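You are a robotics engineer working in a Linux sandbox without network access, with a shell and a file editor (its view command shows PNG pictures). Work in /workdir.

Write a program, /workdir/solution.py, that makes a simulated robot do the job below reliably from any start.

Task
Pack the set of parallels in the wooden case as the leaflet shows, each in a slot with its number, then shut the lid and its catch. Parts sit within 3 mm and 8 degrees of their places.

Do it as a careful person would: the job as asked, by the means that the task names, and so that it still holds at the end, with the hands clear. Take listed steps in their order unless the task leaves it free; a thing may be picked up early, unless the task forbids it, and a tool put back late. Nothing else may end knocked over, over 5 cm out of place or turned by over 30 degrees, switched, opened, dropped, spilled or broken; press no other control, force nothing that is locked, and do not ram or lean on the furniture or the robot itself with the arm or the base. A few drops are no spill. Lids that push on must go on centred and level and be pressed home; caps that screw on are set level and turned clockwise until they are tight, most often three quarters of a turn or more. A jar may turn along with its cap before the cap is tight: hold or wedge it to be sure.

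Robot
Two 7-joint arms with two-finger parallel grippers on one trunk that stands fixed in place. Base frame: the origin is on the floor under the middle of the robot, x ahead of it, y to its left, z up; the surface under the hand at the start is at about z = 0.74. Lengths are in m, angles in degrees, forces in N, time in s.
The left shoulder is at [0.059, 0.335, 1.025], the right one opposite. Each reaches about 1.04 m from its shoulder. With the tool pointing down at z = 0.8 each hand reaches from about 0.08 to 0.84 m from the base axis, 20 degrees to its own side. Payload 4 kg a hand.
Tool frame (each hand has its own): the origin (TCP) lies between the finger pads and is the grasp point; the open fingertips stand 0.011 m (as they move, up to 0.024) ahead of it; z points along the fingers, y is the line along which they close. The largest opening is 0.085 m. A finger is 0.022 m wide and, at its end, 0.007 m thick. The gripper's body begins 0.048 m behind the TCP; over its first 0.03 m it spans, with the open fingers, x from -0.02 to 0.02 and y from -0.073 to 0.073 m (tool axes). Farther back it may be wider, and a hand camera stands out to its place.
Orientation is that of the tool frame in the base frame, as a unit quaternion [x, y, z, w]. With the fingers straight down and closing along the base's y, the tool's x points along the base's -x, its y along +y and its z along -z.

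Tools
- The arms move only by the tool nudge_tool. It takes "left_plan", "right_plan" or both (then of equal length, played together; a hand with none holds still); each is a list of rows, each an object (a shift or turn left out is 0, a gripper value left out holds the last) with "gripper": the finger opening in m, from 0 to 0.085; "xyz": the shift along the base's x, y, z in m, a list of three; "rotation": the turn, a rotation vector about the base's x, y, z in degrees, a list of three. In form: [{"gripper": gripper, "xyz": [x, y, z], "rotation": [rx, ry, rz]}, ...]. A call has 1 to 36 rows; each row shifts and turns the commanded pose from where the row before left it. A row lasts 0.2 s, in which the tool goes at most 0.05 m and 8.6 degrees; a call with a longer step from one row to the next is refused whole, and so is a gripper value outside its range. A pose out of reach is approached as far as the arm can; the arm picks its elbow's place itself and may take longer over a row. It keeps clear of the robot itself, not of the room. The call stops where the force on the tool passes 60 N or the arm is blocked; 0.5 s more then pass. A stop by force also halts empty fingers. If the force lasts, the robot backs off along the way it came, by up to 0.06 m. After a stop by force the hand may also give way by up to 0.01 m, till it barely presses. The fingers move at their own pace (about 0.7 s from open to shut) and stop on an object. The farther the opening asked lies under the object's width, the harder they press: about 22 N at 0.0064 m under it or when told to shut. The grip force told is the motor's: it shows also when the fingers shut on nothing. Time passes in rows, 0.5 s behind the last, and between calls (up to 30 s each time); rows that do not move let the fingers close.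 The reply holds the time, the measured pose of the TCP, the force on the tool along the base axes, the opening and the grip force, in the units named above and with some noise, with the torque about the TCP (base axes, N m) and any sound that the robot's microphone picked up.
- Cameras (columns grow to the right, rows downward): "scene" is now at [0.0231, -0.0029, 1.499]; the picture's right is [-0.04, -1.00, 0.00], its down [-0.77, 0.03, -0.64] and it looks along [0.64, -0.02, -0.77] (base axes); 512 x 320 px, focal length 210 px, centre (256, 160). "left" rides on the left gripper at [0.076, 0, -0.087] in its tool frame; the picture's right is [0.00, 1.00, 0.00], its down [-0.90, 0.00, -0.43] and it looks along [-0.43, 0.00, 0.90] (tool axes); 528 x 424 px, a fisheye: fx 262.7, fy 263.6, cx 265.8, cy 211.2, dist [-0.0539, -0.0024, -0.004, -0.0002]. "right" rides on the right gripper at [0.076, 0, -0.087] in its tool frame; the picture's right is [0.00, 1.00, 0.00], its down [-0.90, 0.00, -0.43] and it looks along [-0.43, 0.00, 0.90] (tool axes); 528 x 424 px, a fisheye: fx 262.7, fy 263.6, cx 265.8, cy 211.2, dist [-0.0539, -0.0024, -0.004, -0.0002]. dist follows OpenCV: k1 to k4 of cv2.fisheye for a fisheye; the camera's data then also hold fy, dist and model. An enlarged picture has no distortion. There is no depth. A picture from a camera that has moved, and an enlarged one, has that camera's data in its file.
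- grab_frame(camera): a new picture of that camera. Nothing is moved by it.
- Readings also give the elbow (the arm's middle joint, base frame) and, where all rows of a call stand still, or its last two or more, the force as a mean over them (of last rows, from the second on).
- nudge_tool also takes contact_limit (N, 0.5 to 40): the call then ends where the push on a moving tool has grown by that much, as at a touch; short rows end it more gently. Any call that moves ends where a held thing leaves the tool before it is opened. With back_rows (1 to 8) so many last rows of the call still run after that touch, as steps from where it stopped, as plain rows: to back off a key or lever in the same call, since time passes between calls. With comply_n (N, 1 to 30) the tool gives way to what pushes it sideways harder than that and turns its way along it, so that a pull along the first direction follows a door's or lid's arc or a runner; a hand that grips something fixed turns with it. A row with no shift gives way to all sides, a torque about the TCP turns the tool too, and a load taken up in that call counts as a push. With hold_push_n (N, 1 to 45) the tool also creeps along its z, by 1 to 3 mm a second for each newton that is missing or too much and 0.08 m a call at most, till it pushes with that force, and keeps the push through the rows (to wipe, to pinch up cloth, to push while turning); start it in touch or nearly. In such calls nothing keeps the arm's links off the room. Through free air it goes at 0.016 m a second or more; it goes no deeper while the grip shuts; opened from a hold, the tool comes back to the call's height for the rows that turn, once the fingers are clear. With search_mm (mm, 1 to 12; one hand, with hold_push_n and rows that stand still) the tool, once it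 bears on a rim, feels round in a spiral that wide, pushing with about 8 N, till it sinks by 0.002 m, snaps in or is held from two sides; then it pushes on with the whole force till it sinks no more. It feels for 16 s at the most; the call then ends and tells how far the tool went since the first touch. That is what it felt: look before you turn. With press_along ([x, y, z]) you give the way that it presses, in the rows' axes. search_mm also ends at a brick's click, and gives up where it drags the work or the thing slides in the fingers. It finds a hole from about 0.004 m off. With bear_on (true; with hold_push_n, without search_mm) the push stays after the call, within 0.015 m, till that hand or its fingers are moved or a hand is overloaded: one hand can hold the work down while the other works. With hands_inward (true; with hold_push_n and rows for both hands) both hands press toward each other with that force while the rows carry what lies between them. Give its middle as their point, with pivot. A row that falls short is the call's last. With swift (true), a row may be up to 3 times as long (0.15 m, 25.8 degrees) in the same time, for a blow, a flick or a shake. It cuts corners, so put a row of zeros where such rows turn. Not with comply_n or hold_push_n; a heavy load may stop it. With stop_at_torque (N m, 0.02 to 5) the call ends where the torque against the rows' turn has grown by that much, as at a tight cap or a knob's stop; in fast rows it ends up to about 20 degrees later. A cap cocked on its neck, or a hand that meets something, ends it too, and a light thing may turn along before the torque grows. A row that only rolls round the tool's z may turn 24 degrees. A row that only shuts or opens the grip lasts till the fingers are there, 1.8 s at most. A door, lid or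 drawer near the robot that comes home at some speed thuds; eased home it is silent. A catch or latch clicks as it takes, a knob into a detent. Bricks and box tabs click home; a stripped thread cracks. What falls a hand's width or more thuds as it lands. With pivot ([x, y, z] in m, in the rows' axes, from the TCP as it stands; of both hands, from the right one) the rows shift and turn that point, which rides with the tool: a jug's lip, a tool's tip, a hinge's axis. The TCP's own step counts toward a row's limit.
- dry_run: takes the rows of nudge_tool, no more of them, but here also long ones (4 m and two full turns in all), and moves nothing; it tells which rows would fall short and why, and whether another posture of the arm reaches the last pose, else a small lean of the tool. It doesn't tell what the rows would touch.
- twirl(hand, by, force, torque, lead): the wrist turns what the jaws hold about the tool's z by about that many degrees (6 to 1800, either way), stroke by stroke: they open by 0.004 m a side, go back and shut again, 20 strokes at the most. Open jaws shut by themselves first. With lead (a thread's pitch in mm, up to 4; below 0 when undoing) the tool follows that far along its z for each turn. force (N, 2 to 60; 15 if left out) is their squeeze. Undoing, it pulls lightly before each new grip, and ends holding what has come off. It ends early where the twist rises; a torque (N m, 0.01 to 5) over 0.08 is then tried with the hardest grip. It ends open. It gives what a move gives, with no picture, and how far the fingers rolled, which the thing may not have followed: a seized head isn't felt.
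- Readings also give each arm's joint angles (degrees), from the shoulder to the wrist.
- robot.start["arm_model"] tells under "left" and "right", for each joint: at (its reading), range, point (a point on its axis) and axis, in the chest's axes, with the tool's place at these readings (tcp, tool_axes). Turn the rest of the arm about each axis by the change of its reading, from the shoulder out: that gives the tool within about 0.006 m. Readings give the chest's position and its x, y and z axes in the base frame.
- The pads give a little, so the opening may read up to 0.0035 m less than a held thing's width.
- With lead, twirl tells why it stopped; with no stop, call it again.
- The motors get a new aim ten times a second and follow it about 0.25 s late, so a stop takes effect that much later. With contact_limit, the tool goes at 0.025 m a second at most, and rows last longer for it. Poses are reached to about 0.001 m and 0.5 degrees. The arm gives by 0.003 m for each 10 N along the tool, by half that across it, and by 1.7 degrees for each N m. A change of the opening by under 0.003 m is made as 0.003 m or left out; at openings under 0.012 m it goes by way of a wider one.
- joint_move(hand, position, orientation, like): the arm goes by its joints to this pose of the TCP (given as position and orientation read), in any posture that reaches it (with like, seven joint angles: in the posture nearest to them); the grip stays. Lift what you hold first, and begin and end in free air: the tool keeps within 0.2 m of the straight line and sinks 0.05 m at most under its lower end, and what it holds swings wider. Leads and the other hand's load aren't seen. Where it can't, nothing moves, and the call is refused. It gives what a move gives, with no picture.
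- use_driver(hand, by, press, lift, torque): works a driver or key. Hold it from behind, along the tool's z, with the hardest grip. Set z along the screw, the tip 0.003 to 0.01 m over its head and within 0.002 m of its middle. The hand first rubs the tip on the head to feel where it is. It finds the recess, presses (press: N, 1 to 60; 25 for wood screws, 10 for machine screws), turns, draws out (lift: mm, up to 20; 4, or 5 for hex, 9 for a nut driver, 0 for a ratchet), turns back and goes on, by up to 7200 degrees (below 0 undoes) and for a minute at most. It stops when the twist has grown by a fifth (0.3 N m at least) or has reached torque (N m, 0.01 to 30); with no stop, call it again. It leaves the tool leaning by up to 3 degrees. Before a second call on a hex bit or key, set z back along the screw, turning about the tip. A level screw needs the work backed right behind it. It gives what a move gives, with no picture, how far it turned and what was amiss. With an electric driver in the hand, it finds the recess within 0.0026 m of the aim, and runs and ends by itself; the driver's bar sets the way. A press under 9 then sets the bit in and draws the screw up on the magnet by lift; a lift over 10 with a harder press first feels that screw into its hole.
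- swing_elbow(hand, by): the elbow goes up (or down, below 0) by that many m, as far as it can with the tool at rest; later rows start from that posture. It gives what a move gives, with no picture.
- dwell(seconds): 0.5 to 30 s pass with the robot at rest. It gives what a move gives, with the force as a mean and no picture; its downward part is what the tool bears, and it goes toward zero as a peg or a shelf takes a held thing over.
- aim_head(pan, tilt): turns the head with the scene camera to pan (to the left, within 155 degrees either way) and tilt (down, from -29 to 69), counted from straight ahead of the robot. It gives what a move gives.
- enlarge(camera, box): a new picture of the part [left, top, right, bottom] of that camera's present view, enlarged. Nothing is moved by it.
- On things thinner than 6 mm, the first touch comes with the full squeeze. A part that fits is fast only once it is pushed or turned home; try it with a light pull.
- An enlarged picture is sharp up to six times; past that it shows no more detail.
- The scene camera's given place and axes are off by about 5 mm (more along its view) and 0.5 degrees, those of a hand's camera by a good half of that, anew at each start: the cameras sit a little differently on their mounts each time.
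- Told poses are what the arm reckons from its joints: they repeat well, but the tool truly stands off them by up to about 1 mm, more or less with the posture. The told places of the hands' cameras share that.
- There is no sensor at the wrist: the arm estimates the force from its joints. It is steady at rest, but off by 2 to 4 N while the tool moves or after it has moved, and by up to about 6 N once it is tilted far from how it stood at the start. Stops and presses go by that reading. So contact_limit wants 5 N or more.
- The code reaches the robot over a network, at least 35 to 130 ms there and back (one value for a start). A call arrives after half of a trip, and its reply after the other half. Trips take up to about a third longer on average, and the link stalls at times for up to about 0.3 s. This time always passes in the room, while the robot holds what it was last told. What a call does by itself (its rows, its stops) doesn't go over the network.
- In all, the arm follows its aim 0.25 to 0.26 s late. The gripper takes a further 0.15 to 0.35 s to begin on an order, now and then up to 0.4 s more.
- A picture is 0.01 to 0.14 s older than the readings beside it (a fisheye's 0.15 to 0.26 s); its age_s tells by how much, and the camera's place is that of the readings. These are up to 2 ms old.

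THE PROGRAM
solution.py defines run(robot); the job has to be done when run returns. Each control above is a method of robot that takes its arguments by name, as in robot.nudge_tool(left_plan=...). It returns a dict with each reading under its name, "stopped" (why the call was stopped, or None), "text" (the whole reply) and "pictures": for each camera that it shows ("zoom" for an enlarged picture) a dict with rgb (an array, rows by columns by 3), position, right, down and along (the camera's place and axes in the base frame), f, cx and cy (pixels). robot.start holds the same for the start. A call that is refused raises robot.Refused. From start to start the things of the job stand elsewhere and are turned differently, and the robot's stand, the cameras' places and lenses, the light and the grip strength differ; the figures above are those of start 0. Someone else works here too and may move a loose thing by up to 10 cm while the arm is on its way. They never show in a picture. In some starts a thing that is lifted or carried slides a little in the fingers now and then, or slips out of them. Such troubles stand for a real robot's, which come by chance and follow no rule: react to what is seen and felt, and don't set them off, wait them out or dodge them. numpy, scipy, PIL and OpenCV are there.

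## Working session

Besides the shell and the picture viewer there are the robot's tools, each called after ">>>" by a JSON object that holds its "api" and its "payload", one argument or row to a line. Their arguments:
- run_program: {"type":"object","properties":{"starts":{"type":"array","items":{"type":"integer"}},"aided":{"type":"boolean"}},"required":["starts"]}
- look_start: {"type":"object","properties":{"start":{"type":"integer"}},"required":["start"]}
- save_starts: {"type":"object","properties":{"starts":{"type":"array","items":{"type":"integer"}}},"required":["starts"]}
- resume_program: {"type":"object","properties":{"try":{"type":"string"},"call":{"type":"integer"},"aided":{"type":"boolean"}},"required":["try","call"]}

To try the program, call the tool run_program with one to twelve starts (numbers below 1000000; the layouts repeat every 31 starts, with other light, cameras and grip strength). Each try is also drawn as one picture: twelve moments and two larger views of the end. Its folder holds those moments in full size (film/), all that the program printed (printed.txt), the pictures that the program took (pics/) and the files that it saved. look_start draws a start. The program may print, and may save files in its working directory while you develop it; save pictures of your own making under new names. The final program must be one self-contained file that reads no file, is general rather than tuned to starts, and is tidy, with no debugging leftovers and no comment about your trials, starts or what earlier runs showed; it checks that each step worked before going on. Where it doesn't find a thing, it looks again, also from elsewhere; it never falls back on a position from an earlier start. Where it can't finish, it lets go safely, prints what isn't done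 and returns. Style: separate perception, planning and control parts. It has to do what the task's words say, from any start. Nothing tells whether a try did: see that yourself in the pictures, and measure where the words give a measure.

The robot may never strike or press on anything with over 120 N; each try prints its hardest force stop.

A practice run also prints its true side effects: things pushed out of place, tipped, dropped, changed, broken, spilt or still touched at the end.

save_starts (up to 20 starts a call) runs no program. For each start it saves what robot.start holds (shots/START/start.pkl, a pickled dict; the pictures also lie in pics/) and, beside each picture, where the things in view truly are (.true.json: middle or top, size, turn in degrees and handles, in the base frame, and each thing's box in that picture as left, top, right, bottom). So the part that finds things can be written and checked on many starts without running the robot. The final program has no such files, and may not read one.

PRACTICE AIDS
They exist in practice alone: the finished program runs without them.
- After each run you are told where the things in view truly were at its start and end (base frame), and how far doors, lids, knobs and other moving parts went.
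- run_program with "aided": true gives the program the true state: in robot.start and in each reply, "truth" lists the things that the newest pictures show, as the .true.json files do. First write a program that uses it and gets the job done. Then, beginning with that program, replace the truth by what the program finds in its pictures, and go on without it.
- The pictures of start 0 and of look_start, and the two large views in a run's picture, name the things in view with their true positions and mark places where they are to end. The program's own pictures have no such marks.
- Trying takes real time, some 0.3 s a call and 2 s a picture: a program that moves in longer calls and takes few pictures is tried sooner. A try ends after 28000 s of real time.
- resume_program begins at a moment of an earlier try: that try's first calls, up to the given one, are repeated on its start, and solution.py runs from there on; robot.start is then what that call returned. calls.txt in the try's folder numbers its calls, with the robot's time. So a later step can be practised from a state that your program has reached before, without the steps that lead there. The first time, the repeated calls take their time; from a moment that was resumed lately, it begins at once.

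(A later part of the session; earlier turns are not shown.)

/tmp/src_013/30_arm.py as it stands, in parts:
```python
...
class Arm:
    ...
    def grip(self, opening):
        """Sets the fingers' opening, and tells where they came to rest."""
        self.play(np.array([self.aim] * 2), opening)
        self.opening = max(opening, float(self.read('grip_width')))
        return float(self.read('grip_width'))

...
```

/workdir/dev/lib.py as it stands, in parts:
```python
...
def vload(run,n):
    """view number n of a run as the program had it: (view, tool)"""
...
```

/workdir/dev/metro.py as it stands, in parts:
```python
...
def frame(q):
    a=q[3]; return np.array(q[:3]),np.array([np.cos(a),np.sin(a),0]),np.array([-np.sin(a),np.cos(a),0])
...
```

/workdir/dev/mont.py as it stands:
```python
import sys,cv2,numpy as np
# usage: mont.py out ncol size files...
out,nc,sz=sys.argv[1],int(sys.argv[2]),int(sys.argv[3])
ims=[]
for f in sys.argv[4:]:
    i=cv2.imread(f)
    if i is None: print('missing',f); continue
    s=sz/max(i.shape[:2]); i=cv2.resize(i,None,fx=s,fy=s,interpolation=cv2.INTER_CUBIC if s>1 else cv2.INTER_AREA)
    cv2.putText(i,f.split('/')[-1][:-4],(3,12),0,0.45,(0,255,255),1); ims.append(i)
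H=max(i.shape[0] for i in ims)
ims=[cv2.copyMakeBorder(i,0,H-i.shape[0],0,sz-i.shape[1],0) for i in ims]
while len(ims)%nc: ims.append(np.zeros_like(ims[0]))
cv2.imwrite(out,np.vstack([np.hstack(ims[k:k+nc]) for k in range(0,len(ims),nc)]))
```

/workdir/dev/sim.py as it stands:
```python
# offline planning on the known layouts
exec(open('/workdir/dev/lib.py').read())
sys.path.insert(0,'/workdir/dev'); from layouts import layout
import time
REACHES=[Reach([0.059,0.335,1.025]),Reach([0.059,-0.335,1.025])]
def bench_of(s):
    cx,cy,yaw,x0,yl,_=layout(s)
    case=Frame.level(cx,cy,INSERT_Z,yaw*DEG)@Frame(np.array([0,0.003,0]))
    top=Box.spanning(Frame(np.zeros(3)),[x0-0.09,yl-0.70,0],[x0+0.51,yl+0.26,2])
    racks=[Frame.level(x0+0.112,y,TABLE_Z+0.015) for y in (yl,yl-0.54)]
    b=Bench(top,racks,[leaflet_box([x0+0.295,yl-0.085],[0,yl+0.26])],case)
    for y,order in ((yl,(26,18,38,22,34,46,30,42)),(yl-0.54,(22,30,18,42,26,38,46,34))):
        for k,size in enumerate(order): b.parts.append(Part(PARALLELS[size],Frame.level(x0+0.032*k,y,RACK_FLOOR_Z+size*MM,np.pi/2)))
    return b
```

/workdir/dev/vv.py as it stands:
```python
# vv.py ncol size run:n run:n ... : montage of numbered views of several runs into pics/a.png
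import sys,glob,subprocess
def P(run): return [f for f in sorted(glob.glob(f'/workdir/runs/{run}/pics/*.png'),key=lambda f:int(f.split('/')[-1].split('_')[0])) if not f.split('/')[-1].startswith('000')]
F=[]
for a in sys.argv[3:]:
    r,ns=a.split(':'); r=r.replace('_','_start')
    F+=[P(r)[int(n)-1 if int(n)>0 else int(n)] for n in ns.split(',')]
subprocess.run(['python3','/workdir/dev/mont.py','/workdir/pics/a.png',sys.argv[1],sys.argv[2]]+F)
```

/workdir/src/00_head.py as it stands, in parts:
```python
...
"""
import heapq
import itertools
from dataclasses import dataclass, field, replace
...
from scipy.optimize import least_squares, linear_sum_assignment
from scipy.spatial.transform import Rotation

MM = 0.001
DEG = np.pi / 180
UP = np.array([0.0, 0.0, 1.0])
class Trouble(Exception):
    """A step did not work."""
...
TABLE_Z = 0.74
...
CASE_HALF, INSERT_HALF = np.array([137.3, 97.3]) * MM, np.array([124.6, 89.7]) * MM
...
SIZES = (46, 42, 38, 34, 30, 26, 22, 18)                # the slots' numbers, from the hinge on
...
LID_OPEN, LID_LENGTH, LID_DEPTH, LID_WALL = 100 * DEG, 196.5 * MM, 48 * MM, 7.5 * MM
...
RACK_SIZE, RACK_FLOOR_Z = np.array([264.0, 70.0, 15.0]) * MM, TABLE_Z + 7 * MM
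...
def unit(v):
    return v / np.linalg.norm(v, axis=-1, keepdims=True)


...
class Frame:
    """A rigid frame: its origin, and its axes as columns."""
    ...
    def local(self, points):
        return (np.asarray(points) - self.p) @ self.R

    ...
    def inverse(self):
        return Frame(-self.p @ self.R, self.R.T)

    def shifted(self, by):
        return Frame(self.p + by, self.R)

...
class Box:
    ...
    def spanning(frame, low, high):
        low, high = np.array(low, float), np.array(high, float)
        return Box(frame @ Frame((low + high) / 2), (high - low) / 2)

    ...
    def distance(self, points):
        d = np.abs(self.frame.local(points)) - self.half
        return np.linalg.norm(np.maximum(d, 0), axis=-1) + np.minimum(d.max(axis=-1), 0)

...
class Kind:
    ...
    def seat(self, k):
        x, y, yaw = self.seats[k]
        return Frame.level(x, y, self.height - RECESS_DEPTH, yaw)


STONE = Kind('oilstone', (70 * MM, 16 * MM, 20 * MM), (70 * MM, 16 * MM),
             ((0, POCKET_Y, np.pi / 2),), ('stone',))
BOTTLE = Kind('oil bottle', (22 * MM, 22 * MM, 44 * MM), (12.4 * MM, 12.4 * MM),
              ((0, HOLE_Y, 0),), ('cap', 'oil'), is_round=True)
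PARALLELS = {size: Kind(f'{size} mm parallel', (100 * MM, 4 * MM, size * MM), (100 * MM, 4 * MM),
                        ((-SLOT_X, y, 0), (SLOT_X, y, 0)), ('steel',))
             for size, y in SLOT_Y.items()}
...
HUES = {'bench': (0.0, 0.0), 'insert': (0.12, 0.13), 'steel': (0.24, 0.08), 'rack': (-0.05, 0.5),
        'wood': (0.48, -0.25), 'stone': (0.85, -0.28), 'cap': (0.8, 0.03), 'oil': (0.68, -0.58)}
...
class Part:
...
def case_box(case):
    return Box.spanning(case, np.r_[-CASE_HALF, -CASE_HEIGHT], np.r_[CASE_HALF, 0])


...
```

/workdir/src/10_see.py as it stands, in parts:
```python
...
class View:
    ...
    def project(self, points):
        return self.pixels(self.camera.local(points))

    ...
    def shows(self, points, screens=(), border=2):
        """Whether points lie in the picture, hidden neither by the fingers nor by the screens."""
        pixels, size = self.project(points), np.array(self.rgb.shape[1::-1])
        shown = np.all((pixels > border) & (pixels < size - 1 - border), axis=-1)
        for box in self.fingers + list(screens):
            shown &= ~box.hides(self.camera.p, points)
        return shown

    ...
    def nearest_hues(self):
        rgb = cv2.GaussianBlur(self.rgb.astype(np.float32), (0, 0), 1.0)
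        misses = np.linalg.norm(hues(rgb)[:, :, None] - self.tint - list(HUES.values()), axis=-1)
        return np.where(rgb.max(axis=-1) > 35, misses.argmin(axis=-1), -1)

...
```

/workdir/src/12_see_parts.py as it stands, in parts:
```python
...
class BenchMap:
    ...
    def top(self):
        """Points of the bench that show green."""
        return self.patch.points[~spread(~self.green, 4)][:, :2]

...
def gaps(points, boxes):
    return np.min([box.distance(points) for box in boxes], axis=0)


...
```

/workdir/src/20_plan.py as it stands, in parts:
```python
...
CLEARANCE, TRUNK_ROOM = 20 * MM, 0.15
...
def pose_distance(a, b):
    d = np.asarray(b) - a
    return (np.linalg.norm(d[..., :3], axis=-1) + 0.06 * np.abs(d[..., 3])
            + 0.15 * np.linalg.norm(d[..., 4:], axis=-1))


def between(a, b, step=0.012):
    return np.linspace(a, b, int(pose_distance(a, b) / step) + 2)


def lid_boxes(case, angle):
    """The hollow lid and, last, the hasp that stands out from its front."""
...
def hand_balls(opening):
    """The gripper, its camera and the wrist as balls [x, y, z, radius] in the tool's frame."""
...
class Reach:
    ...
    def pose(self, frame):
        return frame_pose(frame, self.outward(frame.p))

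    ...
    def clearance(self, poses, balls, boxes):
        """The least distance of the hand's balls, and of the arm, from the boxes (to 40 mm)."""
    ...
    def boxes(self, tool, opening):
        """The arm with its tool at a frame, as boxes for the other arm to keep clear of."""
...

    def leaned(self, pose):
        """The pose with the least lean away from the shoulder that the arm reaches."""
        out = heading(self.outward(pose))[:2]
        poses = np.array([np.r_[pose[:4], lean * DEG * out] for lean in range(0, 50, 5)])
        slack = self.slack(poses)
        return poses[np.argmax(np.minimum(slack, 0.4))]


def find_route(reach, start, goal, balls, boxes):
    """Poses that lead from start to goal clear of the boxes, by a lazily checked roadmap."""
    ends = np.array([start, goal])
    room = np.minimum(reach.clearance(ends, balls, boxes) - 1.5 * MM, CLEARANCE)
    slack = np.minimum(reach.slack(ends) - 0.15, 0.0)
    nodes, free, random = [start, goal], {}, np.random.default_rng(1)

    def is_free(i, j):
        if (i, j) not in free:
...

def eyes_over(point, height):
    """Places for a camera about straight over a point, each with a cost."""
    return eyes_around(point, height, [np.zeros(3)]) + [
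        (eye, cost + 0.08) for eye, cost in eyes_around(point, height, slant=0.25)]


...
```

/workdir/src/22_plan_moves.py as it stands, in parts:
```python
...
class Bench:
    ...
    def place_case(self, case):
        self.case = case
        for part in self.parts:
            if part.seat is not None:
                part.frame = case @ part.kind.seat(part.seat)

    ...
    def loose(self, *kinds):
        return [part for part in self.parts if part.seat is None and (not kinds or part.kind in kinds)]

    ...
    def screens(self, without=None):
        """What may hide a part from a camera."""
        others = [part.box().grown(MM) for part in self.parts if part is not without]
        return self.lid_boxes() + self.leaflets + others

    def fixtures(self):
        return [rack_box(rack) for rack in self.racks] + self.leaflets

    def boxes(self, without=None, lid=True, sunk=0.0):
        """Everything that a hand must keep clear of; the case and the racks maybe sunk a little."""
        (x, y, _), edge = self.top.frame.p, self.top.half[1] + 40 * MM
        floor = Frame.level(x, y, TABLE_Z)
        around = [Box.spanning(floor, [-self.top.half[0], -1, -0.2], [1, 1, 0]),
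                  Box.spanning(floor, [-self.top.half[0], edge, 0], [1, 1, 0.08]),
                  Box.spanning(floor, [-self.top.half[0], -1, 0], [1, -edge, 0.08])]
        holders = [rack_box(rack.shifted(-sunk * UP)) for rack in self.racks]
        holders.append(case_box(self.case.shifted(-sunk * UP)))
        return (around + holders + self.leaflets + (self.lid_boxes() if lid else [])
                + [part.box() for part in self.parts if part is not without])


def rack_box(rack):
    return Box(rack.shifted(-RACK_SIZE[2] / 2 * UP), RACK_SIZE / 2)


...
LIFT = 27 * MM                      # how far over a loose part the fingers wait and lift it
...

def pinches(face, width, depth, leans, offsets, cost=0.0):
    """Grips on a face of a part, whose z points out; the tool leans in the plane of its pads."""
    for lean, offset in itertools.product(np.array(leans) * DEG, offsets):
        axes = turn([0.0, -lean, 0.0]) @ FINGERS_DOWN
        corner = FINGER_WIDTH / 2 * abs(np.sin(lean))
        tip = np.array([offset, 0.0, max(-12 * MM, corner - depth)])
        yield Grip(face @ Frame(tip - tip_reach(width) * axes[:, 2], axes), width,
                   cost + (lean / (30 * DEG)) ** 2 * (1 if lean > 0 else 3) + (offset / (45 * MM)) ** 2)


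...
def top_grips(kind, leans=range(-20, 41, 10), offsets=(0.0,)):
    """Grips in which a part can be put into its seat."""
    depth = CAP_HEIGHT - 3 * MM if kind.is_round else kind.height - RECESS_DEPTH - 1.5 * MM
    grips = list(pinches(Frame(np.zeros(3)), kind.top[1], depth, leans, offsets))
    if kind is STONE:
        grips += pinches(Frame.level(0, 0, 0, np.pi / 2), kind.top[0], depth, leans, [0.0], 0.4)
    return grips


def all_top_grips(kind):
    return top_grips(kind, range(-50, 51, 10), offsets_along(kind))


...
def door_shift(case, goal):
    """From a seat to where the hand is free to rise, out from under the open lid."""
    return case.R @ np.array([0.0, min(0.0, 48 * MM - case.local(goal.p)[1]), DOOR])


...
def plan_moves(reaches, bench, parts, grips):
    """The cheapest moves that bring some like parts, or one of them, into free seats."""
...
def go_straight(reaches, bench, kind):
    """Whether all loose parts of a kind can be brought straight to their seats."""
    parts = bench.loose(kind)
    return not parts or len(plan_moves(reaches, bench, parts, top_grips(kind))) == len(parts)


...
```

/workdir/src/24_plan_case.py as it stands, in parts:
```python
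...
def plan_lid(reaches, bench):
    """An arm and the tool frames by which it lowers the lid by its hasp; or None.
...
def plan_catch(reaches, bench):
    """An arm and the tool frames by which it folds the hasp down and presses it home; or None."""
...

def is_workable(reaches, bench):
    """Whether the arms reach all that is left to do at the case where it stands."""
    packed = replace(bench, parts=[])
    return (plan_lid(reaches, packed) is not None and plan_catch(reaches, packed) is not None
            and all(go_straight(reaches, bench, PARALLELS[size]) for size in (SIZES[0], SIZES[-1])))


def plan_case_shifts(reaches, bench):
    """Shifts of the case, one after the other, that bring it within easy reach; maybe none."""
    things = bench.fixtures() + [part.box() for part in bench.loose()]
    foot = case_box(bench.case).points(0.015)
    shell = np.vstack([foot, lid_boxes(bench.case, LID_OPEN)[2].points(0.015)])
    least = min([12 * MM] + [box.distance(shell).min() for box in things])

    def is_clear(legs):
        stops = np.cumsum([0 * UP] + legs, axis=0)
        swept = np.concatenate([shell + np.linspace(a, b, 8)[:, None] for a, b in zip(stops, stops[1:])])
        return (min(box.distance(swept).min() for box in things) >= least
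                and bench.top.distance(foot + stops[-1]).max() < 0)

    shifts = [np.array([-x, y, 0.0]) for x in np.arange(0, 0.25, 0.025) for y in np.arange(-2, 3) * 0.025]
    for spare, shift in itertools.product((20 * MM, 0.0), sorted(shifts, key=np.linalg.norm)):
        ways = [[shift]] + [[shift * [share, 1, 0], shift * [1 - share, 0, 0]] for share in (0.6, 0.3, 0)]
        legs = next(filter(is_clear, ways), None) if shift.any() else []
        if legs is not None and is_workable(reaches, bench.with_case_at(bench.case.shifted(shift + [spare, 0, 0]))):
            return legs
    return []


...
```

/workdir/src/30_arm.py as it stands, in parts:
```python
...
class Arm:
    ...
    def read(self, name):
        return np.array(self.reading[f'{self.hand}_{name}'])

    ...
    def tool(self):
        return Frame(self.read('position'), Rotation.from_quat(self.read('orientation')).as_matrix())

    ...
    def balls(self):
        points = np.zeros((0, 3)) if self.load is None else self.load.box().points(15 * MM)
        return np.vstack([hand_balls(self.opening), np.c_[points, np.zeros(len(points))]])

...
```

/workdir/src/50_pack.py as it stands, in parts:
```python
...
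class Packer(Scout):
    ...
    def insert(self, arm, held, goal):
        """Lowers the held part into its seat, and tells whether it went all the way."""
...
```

View /workdir/pics/a.png

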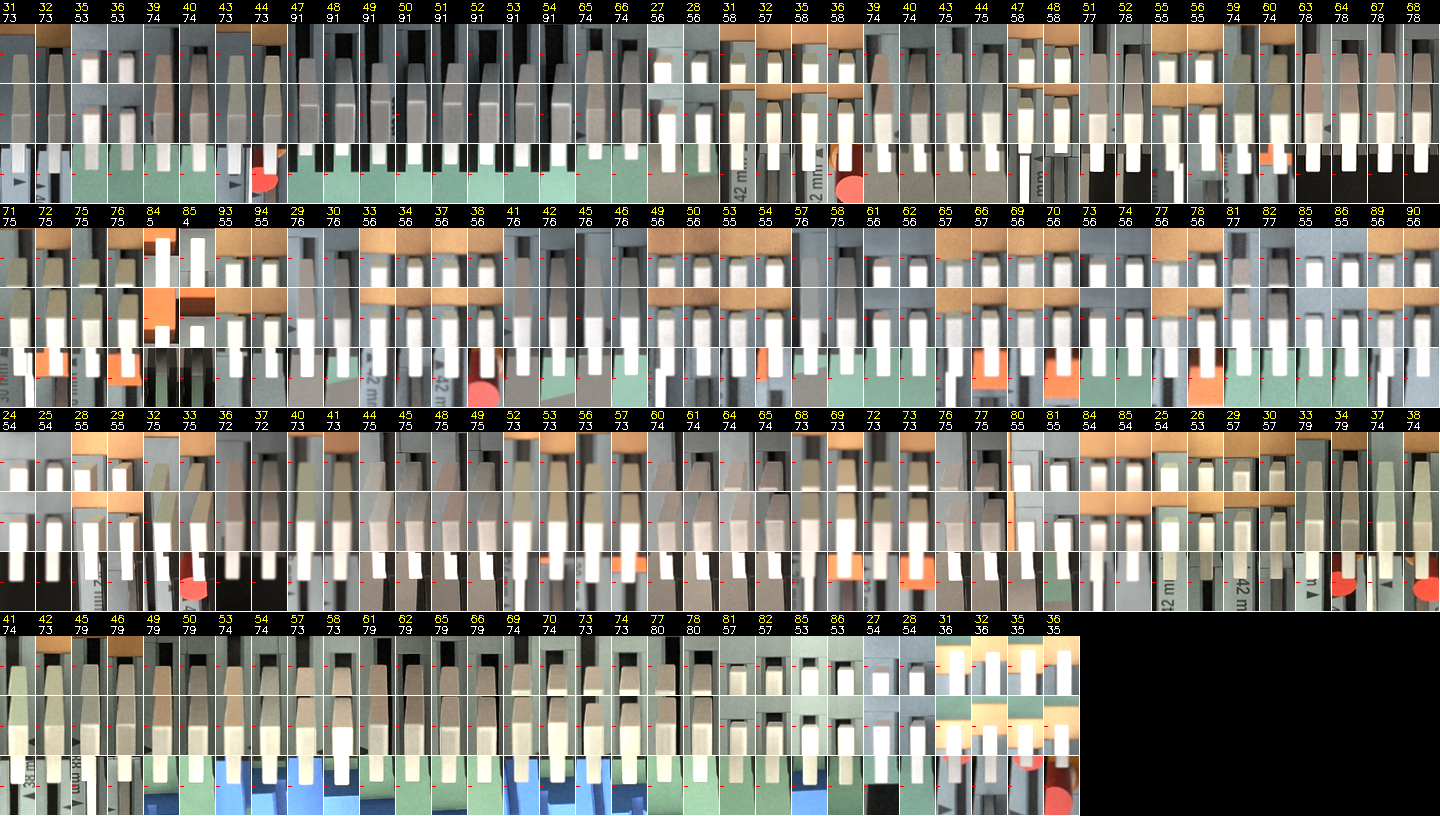

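```bash
cd /workdir
cp -r src /workdir/old_src_016
python3 - <<'E'
import re
p='/workdir/src/20_plan.py'; s=open(p).read()
a=s.index('def find_route'); b=s.index('def eyes_over')
s=s[:a]+'''def waypoints(reach, start, goal, balls, boxes, count, spread, heights):
    """Random clear poses about the way from start to goal, each at the first height that will do."""
    random, found = np.random.default_rng(count), []
    poses = start + random.random((count, 1)) * (goal - start)
    poses[:, [0, 1, 3]] += random.normal(0, spread, (count, 3)) * [1, 1, 3]
    for height in heights:
        poses[:, 2] = TABLE_Z + height
        poses = reach.leaned(poses)
        usable = (reach.slack(poses) > 0) & (reach.clearance(poses, balls, boxes) > CLEARANCE + 2 * MM)
        found.extend(poses[usable])
        poses = poses[~usable]
        if not len(poses):
            break
    return found


def find_route(reach, start, goal, balls, boxes, hazard=None):
    """Poses that lead from start to goal clear of the boxes, by a lazily checked roadmap.

    A way's cost is its length, weighted by the hazard at its points if that is given.
    """
    ends = np.array([start, goal])
    room = np.minimum(reach.clearance(ends, balls, boxes) - 1.5 * MM, CLEARANCE)
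    slack = np.minimum(reach.slack(ends) - 0.15, 0.0)
    nodes, free = [start, goal], {}

    def is_free(i, j):
        if (i, j) not in free:
            poses = between(nodes[i], nodes[j])
            near = pose_distance(ends[:, None], poses[None])
            needed = np.minimum((room[:, None] + 0.12 * near).min(axis=0), CLEARANCE)
            least = min([slack[k] for k in (i, j) if k < 2], default=0.0)
            free[i, j] = (reach.slack(poses).min() >= least
                          and np.all(reach.clearance(poses, balls, boxes) >= needed))
        return free[i, j]

    def cheapest_way():
        poses = np.array(nodes)
        to_goal = pose_distance(poses, goal)
        queue, done = [(to_goal[0], 0.0, (0,))], set()
        while queue:
            _, cost, path = heapq.heappop(queue)
            if path[-1] in done or (len(path) > 1 and not is_free(*path[-2:])):
                continue
            if path[-1] == 1:
                return [nodes[k] for k in path[1:]]
            done.add(path[-1])
            points = np.linspace(poses[path[-1], :3], poses[:, :3], 12)[1:-1]
            weights = 1.0 if hazard is None else 1 + hazard(points).mean(axis=0)
            costs = cost + (pose_distance(poses, nodes[path[-1]]) + 0.03) * weights
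            for k in set(np.flatnonzero(gaps(points, boxes).min(axis=0) > 0)) - done:
                heapq.heappush(queue, (costs[k] + to_goal[k], costs[k], path + (k,)))
        return None

    if is_free(0, 1) and (hazard is None or pose_distance(start, goal) < 0.12):
        return [goal]
    nodes += [end + np.r_[0, 0, up, 0, 0, 0] for end in ends for up in (0.015, 0.035, 0.07, 0.14, 0.25)]
    tries = [(30, 0.08, (0.16, 0.26, 0.36)), (50, 0.14, (0.22, 0.36)), (90, 0.2, (0.14, 0.3, 0.4))]
    if hazard is not None:
        lowest = (balls[:, 2] + balls[:, 3]).max() + CLEARANCE
        tries.insert(0, (220, 0.13, lowest + np.array([4, 20, 33, 50, 75, 130, 240]) * MM))
    for count, spread, heights in tries:
        nodes += waypoints(reach, start, goal, balls, boxes, count, spread, heights)
        route = cheapest_way()
        if route:
            return route
    raise Trouble('no clear way for the arm')


'''+s[b:]
a=s.index('    def leaned'); b=s.index('def waypoints')
s=s[:a]+'''    def leaned(self, poses):
        """The poses with the least lean away from the shoulder that the arm reaches."""
        out = unit(poses[:, :2] - self.shoulder[:2])
        tries = np.array([np.c_[poses[:, :4], lean * DEG * out] for lean in range(0, 50, 5)])
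        slack = self.slack(tries.reshape(-1, 6)).reshape(len(tries), -1)
        return tries[np.minimum(slack, 0.4).argmax(axis=0), np.arange(len(poses))]


'''+s[b:]
open(p,'w').write(s)

p='/workdir/src/22_plan_moves.py'; s=open(p).read()
s=s.replace('''def rack_box(rack):''','''    def hazard(self, points):
        """How bad it would be to drop a part at the points; best is low over the bare bench."""
        seated = [self.case.local(part.frame.p)[1] for part in self.parts
                  if part.seat is not None and part.kind not in (STONE, BOTTLE)]
        x, y = CASE_HALF
        clutter = [(12, Box.spanning(self.case, [-x, min(seated + [y]), -1], [x, y + 85 * MM, 1])),
                   (2, Box(self.case, np.r_[x, y, 1])), *[(12, box) for box in self.leaflets],
                   *[(6, Box(rack, np.array([RACK_SIZE[0] / 2, 50 * MM, 1]))) for rack in self.racks]]
        near = sum(weight * np.exp(-np.maximum(box.distance(points), 0) / 0.035) for weight, box in clutter)
        edge = np.exp(np.minimum(self.top.distance(points) + 0.145, 0.2) / 0.028)
        return near + edge + 50 * (points[..., 2] - TABLE_Z) + 80 * np.maximum(points[..., 0] - 0.76, 0)


def rack_box(rack):''',1).replace("without])\n\n\n    def hazard","without])\n\n    def hazard")
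s=s.replace("max(-12 * MM, corner - depth)","max(-20 * MM, corner - depth)")
open(p,'w').write(s)
E
grep -n "leaned" src/*.py; cat > /tmp/t32.py <<'E'
exec(open('/workdir/dev/sim.py').read())
tiles=[]
for s in map(int,sys.argv[1:]):
    b=bench_of(s)
    for leg in plan_case_shifts(REACHES,b): b.place_case(b.case.shifted(leg))
    im=np.full((330,480,3),255,np.uint8); U=lambda p:np.c_[(0.62-np.atleast_2d(p)[:,1])*430,(1.1-np.atleast_2d(p)[:,0])*430].astype(np.int32)
    def poly(box,c): cv2.polylines(im,[cv2.convexHull(U(box.points()))],True,c,1)
    poly(b.top,(0,160,0))
    for box in b.fixtures()+[case_box(b.case)]+lid_boxes(b.case,LID_OPEN)[:2]: poly(box,(120,120,120))
    out=[]
    for size in SIZES:
        kind=PARALLELS[size]
        for _ in range(2):
            m=plan_moves(REACHES,b,b.loose(kind),top_grips(kind))[0]; b.parts.remove(m.part)
            if size in (46,30,18):
                load=Part(kind,m.grip.tool.inverse()); pts=load.box().points(15*MM); balls=np.vstack([hand_balls(0.004),np.c_[pts,0*pts[:,0]]])
                st=m.reach.pose(m.start.shifted(LIFT*UP)@m.grip.tool); g=m.reach.pose(m.goal.shifted(door_shift(b.case,m.goal))@m.grip.tool)
                t=time.process_time(); r=np.array([st]+find_route(m.reach,st,g,balls,b.boxes(),b.hazard)); t=time.process_time()-t
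                c={46:(0,0,255),30:(0,140,255),18:(255,0,0)}[size]; cv2.polylines(im,[U(r)],False,c,1,cv2.LINE_AA)
                for p in r[1:-1]: cv2.putText(im,str(int((p[2]-TABLE_Z)*100)),tuple(U(p)[0].tolist()),0,.35,c)
                out.append((round(t,1),len(r)-1))
            b.parts.append(Part(kind,b.case@kind.seat(m.seat),m.seat))
    print(s,out); cv2.putText(im,str(s),(5,15),0,.5,0); tiles.append(im)
cv2.imwrite('/workdir/pics/a.png',np.vstack([np.hstack(tiles[i:i+3]) for i in range(0,len(tiles),3)]))
E
export OMP_NUM_THREADS=1; time python3 /tmp/t32.py 12 25 27 5 21 0
```

```text
src/20_plan.py:138:    def leaned(self, poses):
src/20_plan.py:153:        poses = reach.leaned(poses)
12 [(26.0, 6), (3.7, 2), (38.2, 4), (2.6, 2), (28.2, 4), (1.6, 1)]Traceback (most recent call last):
  File "/tmp/t32.py", line 14, in <module>
    m=plan_moves(REACHES,b,b.loose(kind),top_grips(kind))[0]; b.parts.remove(m.part)
      ~~~~~~~~~~~~~~~~~~~~~~~~~~~~~~~~~~~~~~~~~~~~~~~~~~~^^^
IndexError: list index out of range

real	2m34.936s
user	2m27.310s
sys	0m1.004s
```

View /workdir/pics/a.png

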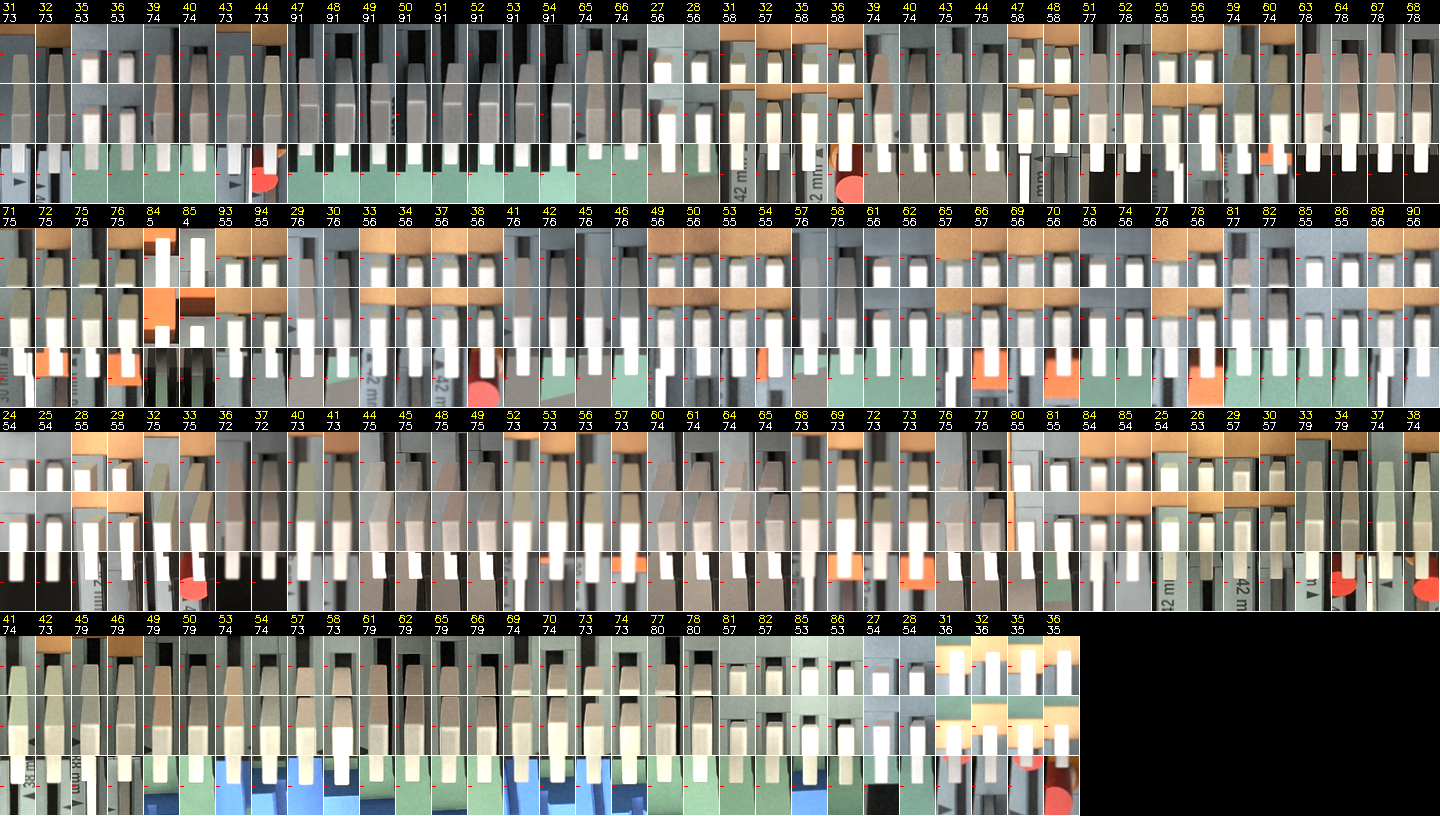

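```bash
cd /workdir && python3 - <<'E'
p='/workdir/src/20_plan.py'; s=open(p).read()
a=s.index('def waypoints'); b=s.index('def eyes_over')
s=s[:a]+'''def lowest_clear(reach, poses, heights, balls, boxes):
    """The poses, each at the first of some heights at which it is clear and within reach."""
    found = []
    for height in heights:
        poses[:, 2] = TABLE_Z + height
        poses = reach.leaned(poses)
        usable = reach.slack(poses) > 0
        for some in np.array_split(np.flatnonzero(usable), len(poses) // 40 + 1):
            usable[some] = reach.clearance(poses[some], balls, boxes) > CLEARANCE + 3 * MM
        found.extend(poses[usable])
        poses = poses[~usable]
    return found


def find_route(reach, start, goal, balls, boxes, hazard=None):
    """Poses that lead from start to goal clear of the boxes, by a lazily checked roadmap.

    A way's cost is its length, weighted by the hazard at its points if that is given.
    """
    ends = np.array([start, goal])
    room = np.minimum(reach.clearance(ends, balls, boxes) - 1.5 * MM, CLEARANCE)
    slack = np.minimum(reach.slack(ends) - 0.15, 0.0)

    def is_free(a, b):
        poses = between(a, b)
        near = pose_distance(ends[:, None], poses[None])
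        needed = np.minimum((room[:, None] + 0.12 * near).min(axis=0), CLEARANCE)
        least = np.minimum((slack[:, None] + 3 * near).min(axis=0), 0.0)
        return np.all(reach.slack(poses) >= least) and np.all(reach.clearance(poses, balls, boxes) >= needed)

    def cost(a, b):
        weights = 1.0 if hazard is None else 1 + hazard(np.linspace(a, b, 9)[1::2, ..., :3]).mean(axis=0)
        return pose_distance(a, b) * weights

    def cheapest_way(nodes):
        pairs = np.argwhere(pose_distance(nodes[:, None], nodes) < 0.15)
        costs, free = np.zeros((len(nodes),) * 2), set()
        costs[tuple(pairs.T)] = cost(*nodes[pairs.T]) + 0.01
        graph = csr_array(costs)
        for _ in range(300):
            onward, path = dijkstra(graph, indices=1, return_predecessors=True)[1], [0]
            while path[-1] not in (1, -9999):
                path.append(onward[path[-1]])
            if path[-1] != 1:
                return None
            steps = set(zip(path[1:], path))
            free |= {step for step in steps - free if is_free(*nodes[list(step)])}
            if steps <= free:
                return list(nodes[path])
            for step in steps - free:
                graph[step] = np.inf
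        return None

    def shortened(way):
        if len(way) < 2:
            return []
        sums = np.cumsum(cost(np.array(way[:-1]), np.array(way[1:])))
        k = next((k for k in range(len(way) - 1, 1, -1)
                  if cost(way[0], way[k]) < 1.1 * sums[k - 1] and is_free(way[0], way[k])), 1)
        return [way[k]] + shortened(way[k:])

    if is_free(start, goal) and (hazard is None or pose_distance(start, goal) < 0.12):
        return [goal]
    nodes = [end + np.r_[0, 0, up, 0, 0, 0] for up in (0, 0.015, 0.035, 0.07, 0.14, 0.25) for end in ends]
    lowest, random = (balls[:, 2] + balls[:, 3]).max() + CLEARANCE, np.random.default_rng(1)
    ladders = [np.array([5, 20, 35, 60, 130, 240]), np.array([140, 240]), np.array([250, 320]), np.array([60, 190])]
    for heights, spread in zip(ladders[hazard is None:] + ladders, (0.1, 0.12, 0.14, 0.16, 0.2, 0.2, 0.2)):
        poses = start + random.uniform(-0.1, 1.1, (300, 1)).clip(0, 1) * (goal - start)
        poses[:, [0, 1, 3]] += random.normal(0, spread, (len(poses), 3)) * [1.3, 0.6, 4]
        nodes += lowest_clear(reach, poses[np.lexsort((poses[:, 0], poses[:, 1] // 0.1))],
                              lowest + heights * MM, balls, boxes)
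        way = cheapest_way(np.array(nodes))
        if way:
            return shortened(way)
    raise Trouble('no clear way for the arm')


'''+s[b:]
s=s.replace("""        slack = self.slack(tries.reshape(-1, 6)).reshape(len(tries), -1)
""","""        slack = self.slack(tries.reshape(-1, 6)).reshape(tries.shape[:2])
""")
open(p,'w').write(s)
p='/workdir/src/00_head.py'; s=open(p).read()
s=s.replace("import heapq\n","").replace("from scipy.spatial.transform","from scipy.sparse import csr_array\nfrom scipy.sparse.csgraph import dijkstra\nfrom scipy.spatial.transform")
open(p,'w').write(s)
p='/workdir/src/22_plan_moves.py'; s=open(p).read()
s=s.replace("max(-20 * MM, corner - depth)","max(-most, corner - depth)").replace("def pinches(face, width, depth, leans, offsets, cost=0.0):","def pinches(face, width, depth, leans, offsets, cost=0.0, most=20 * MM):")
s=s.replace("""    if kind is STONE:
        grips += pinches(""","""    if depth > 15 * MM:
        grips += pinches(Frame(np.zeros(3)), kind.top[1], depth, leans, offsets, 0.3, 12 * MM)
    if kind is STONE:
        grips += pinches(""")
open(p,'w').write(s)
E
python3 -c "import scipy; print(scipy.__version__)"; export OMP_NUM_THREADS=1; time python3 /tmp/t32.py 12 25 27 5 21 0
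```

```text
1.16.1
12 [(0.6, 6), (0.4, 2), (0.6, 5), (0.3, 2), (0.7, 5), (0.2, 1)]Traceback (most recent call last):
  File "/tmp/t32.py", line 14, in <module>
    m=plan_moves(REACHES,b,b.loose(kind),top_grips(kind))[0]; b.parts.remove(m.part)
      ~~~~~~~~~~~~~~~~~~~~~~~~~~~~~~~~~~~~~~~~~~~~~~~~~~~^^^
IndexError: list index out of range

real	0m11.156s
user	0m10.668s
sys	0m0.082s
```

```bash
cd /workdir && cat > /tmp/t33.py <<'E'
exec(open('/workdir/dev/sim.py').read())
for s in map(int,sys.argv[1:]):
    b=bench_of(s); legs=plan_case_shifts(REACHES,b)
    for leg in legs: b.place_case(b.case.shifted(leg))
    out=[]
    for size in SIZES:
        kind=PARALLELS[size]
        for _ in range(2):
            ms=plan_moves(REACHES,b,b.loose(kind),top_grips(kind))
            if not ms: ms=plan_moves(REACHES,b,b.loose(kind),all_top_grips(kind)); out.append('ALL')
            if not ms: out.append(f'FAIL{size}'); continue
            m=ms[0]; b.parts.remove(m.part); b.parts.append(Part(kind,b.case@kind.seat(m.seat),m.seat))
            out.append(f'{m.cost:.1f}/{-m.grip.tool([0,0,0.024])[2]/MM:.0f}')
    print(s,len(legs),*out)
E
export OMP_NUM_THREADS=1; python3 /tmp/t33.py 25 12 27 5
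```

```text
25 2 0.7/20 0.9/12 1.0/20 1.3/20 1.0/20 1.3/20 1.1/20 1.7/20 1.3/12 2.3/12 1.4/12 ALL FAIL26 1.6/13 2.2/9 1.9/5 2.5/7
12 0 0.7/20 0.7/20 1.1/20 1.0/20 1.1/20 1.0/20 1.1/20 1.3/20 1.3/12 1.4/12 1.4/12 1.5/12 1.6/13 1.7/13 1.6/7 1.6/7
27 0 0.6/20 0.9/12 1.0/20 1.1/20 1.1/20 1.1/20 1.3/20 1.3/20 1.4/12 1.6/12 1.6/15 1.9/15 1.6/13 2.1/11 1.5/7 2.0/7
5 0 1.0/20 0.8/20 1.6/20 1.1/20 1.5/20 1.1/20 1.5/20 1.6/20 1.5/12 1.5/12 1.6/15 1.8/15 1.6/11 1.8/11 1.6/7 1.9/5
```

```bash
cd /workdir && python3 - <<'E'
p='/workdir/src/24_plan_case.py'; s=open(p).read()
a=s.index('def is_workable'); b=s.index('def plan_case_shifts')
s=s[:a]+'''def is_workable(reaches, bench):
    """Whether the arms reach all that is left to do at the case where it stands."""
    packed = replace(bench, parts=[])
    return (all(go_straight(reaches, bench, PARALLELS[size]) for size in SIZES[-1:] + SIZES[:-1])
            and plan_lid(reaches, packed) is not None and plan_catch(reaches, packed) is not None)


'''+s[b:]
open(p,'w').write(s)
E
cat > /tmp/t33.py <<'E'
exec(open('/workdir/dev/sim.py').read())
for s in map(int,sys.argv[1:]):
    b=bench_of(s); t=time.process_time(); legs=plan_case_shifts(REACHES,b); t=time.process_time()-t
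    for leg in legs: b.place_case(b.case.shifted(leg))
    out=[]; costs=[]
    for size in SIZES:
        kind=PARALLELS[size]
        for _ in range(2):
            ms=plan_moves(REACHES,b,b.loose(kind),top_grips(kind))
            if not ms: ms=plan_moves(REACHES,b,b.loose(kind),all_top_grips(kind)); out.append('ALL')
            if not ms: out.append(f'FAIL{size}'); continue
            m=ms[0]; b.parts.remove(m.part); b.parts.append(Part(kind,b.case@kind.seat(m.seat),m.seat)); costs.append(m.cost)
    print(s,(sum(legs,0*UP)[:2]/MM).round(),f'{t:.0f}s max {max(costs):.1f}',*out,end=' | ',flush=True)
E
export OMP_NUM_THREADS=1; (python3 /tmp/t33.py $(seq 0 15) > /tmp/a.txt &  python3 /tmp/t33.py $(seq 16 30) > /tmp/b.txt; wait); cat /tmp/a.txt /tmp/b.txt; python3 /tmp/t32.py 12 25 27 5 21 0
```

```text
0 [0. 0.] 1s max 1.7 | 1 [-75.   0.] 8s max 1.7 | 2 [-50.   0.] 2s max 1.7 | 3 [-25.   0.] 2s max 1.9 | 4 [-125.  -50.] 16s max 1.8 | 5 [0. 0.] 1s max 1.9 | 6 [0. 0.] 1s max 1.7 | 7 [0. 0.] 1s max 1.7 | 8 [-25.  25.] 2s max 2.3 | 9 [0. 0.] 1s max 1.7 | 10 [-25.   0.] 2s max 1.8 | 11 [0. 0.] 1s max 2.0 | 12 [0. 0.] 1s max 1.7 | 13 [0. 0.] 1s max 1.7 | 14 [ 0. 25.] 1s max 2.4 | 15 [  0. -25.] 2s max 1.9 | 16 [0. 0.] 1s max 1.7 | 17 [-25.   0.] 2s max 2.0 | 18 [0. 0.] 1s max 1.7 | 19 [-150.    0.] 3s max 1.7 | 20 [0. 0.] 1s max 1.8 | 21 [0. 0.] 1s max 1.7 | 22 [-100.    0.] 13s max 1.7 | 23 [0. 0.] 1s max 1.7 | 24 [0. 0.] 1s max 1.9 | 25 [-200.   50.] 16s max 2.5 | 26 [0. 0.] 1s max 1.7 | 27 [0. 0.] 1s max 2.1 | 28 [0. 0.] 1s max 2.0 | 29 [-100.   25.] 5s max 2.0 | 30 [-50.   0.] 6s max 1.8 | 12 [(0.5, 6), (0.3, 2), (0.8, 5), (0.3, 2), (0.6, 5), (0.3, 1)]
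25 [(0.4, 2), (0.4, 3), (0.4, 1), (0.5, 5), (0.3, 3), (0.6, 5)]
27 [(0.4, 2), (0.9, 8), (0.4, 1), (0.6, 3), (0.3, 1), (0.5, 3)]
5 [(0.3, 2), (0.6, 6), (0.3, 1), (0.8, 5), (0.2, 1), (0.5, 5)]
21 [(0.4, 3), (0.6, 6), (0.3, 1), (0.9, 5), (0.3, 1), (0.6, 6)]
0 [(0.4, 3), (0.7, 7), (0.4, 1), (0.5, 5), (0.2, 1), (0.8, 5)]
```

View /workdir/pics/a.png

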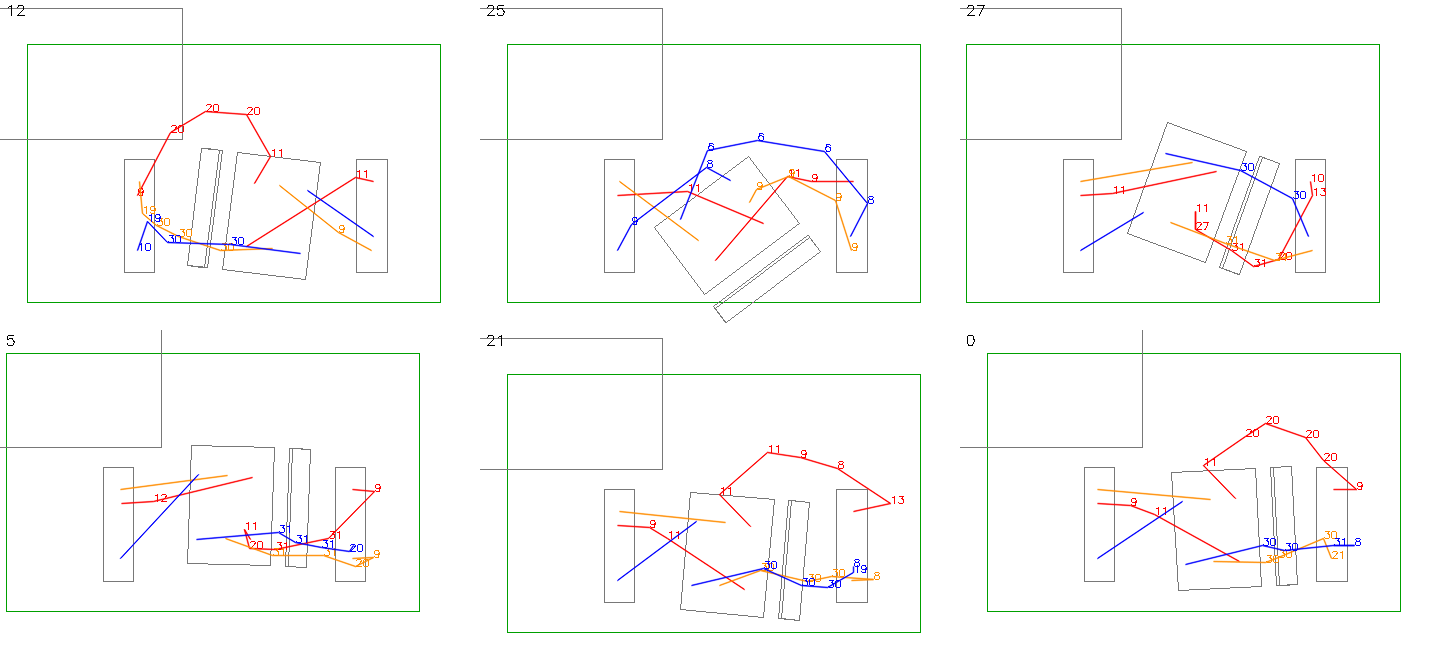

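```bash
cd /workdir && cat > /tmp/t34.py <<'E'
exec(open('/workdir/dev/lib.py').read())
names=list(HUES)
for run,ns in (('016_start12',range(79,83)),('016_start12',range(88,92)),('016_start36',range(39,43)),('016_start25',range(60,64)),('016_start27',range(14,18))):
    views=[vload(run,n)[0] for n in ns]; b=views[0].bench
    for p in b.parts:
        pts=p.box().points(5*MM); cl=[]; ls=[]
        for v in views:
            sh=v.shows(pts,b.screens(without=p)); u=v.project(pts[sh]).round().astype(int)
            cl+=list(v.nearest_hues[u[:,1],u[:,0]]); 
        if len(cl)>2*len(pts): print(run[-2:],p.kind.name[:2],p.seat,{names[k][:3]:round(float(np.mean(np.array(cl)==k)),2) for k in set(cl) if np.mean(np.array(cl)==k)>0.08})
E
python3 /tmp/t34.py; python3 dev/vv.py 4 350 016_12:79,80,88,89 016_25:56,57,60,61
```

```text
12 18 None {'ins': 0.46, 'ste': 0.14, 'rac': 0.35}
36 26 None {'ste': 0.94}
36 38 None {'ins': 0.3, 'ste': 0.28, 'rac': 0.36}
36 30 None {'ins': 0.32, 'ste': 0.33, 'rac': 0.29}
36 18 None {'ins': 0.3, 'ste': 0.35, 'rac': 0.29}
36 22 None {'ins': 0.34, 'ste': 0.34, 'rac': 0.26}
25 38 None {'ins': 0.53, 'ste': 0.19, 'rac': 0.25}
25 26 None {'ins': 0.46, 'ste': 0.35, 'rac': 0.15}
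25 18 None {'ins': 0.39, 'ste': 0.35, 'rac': 0.22}
```

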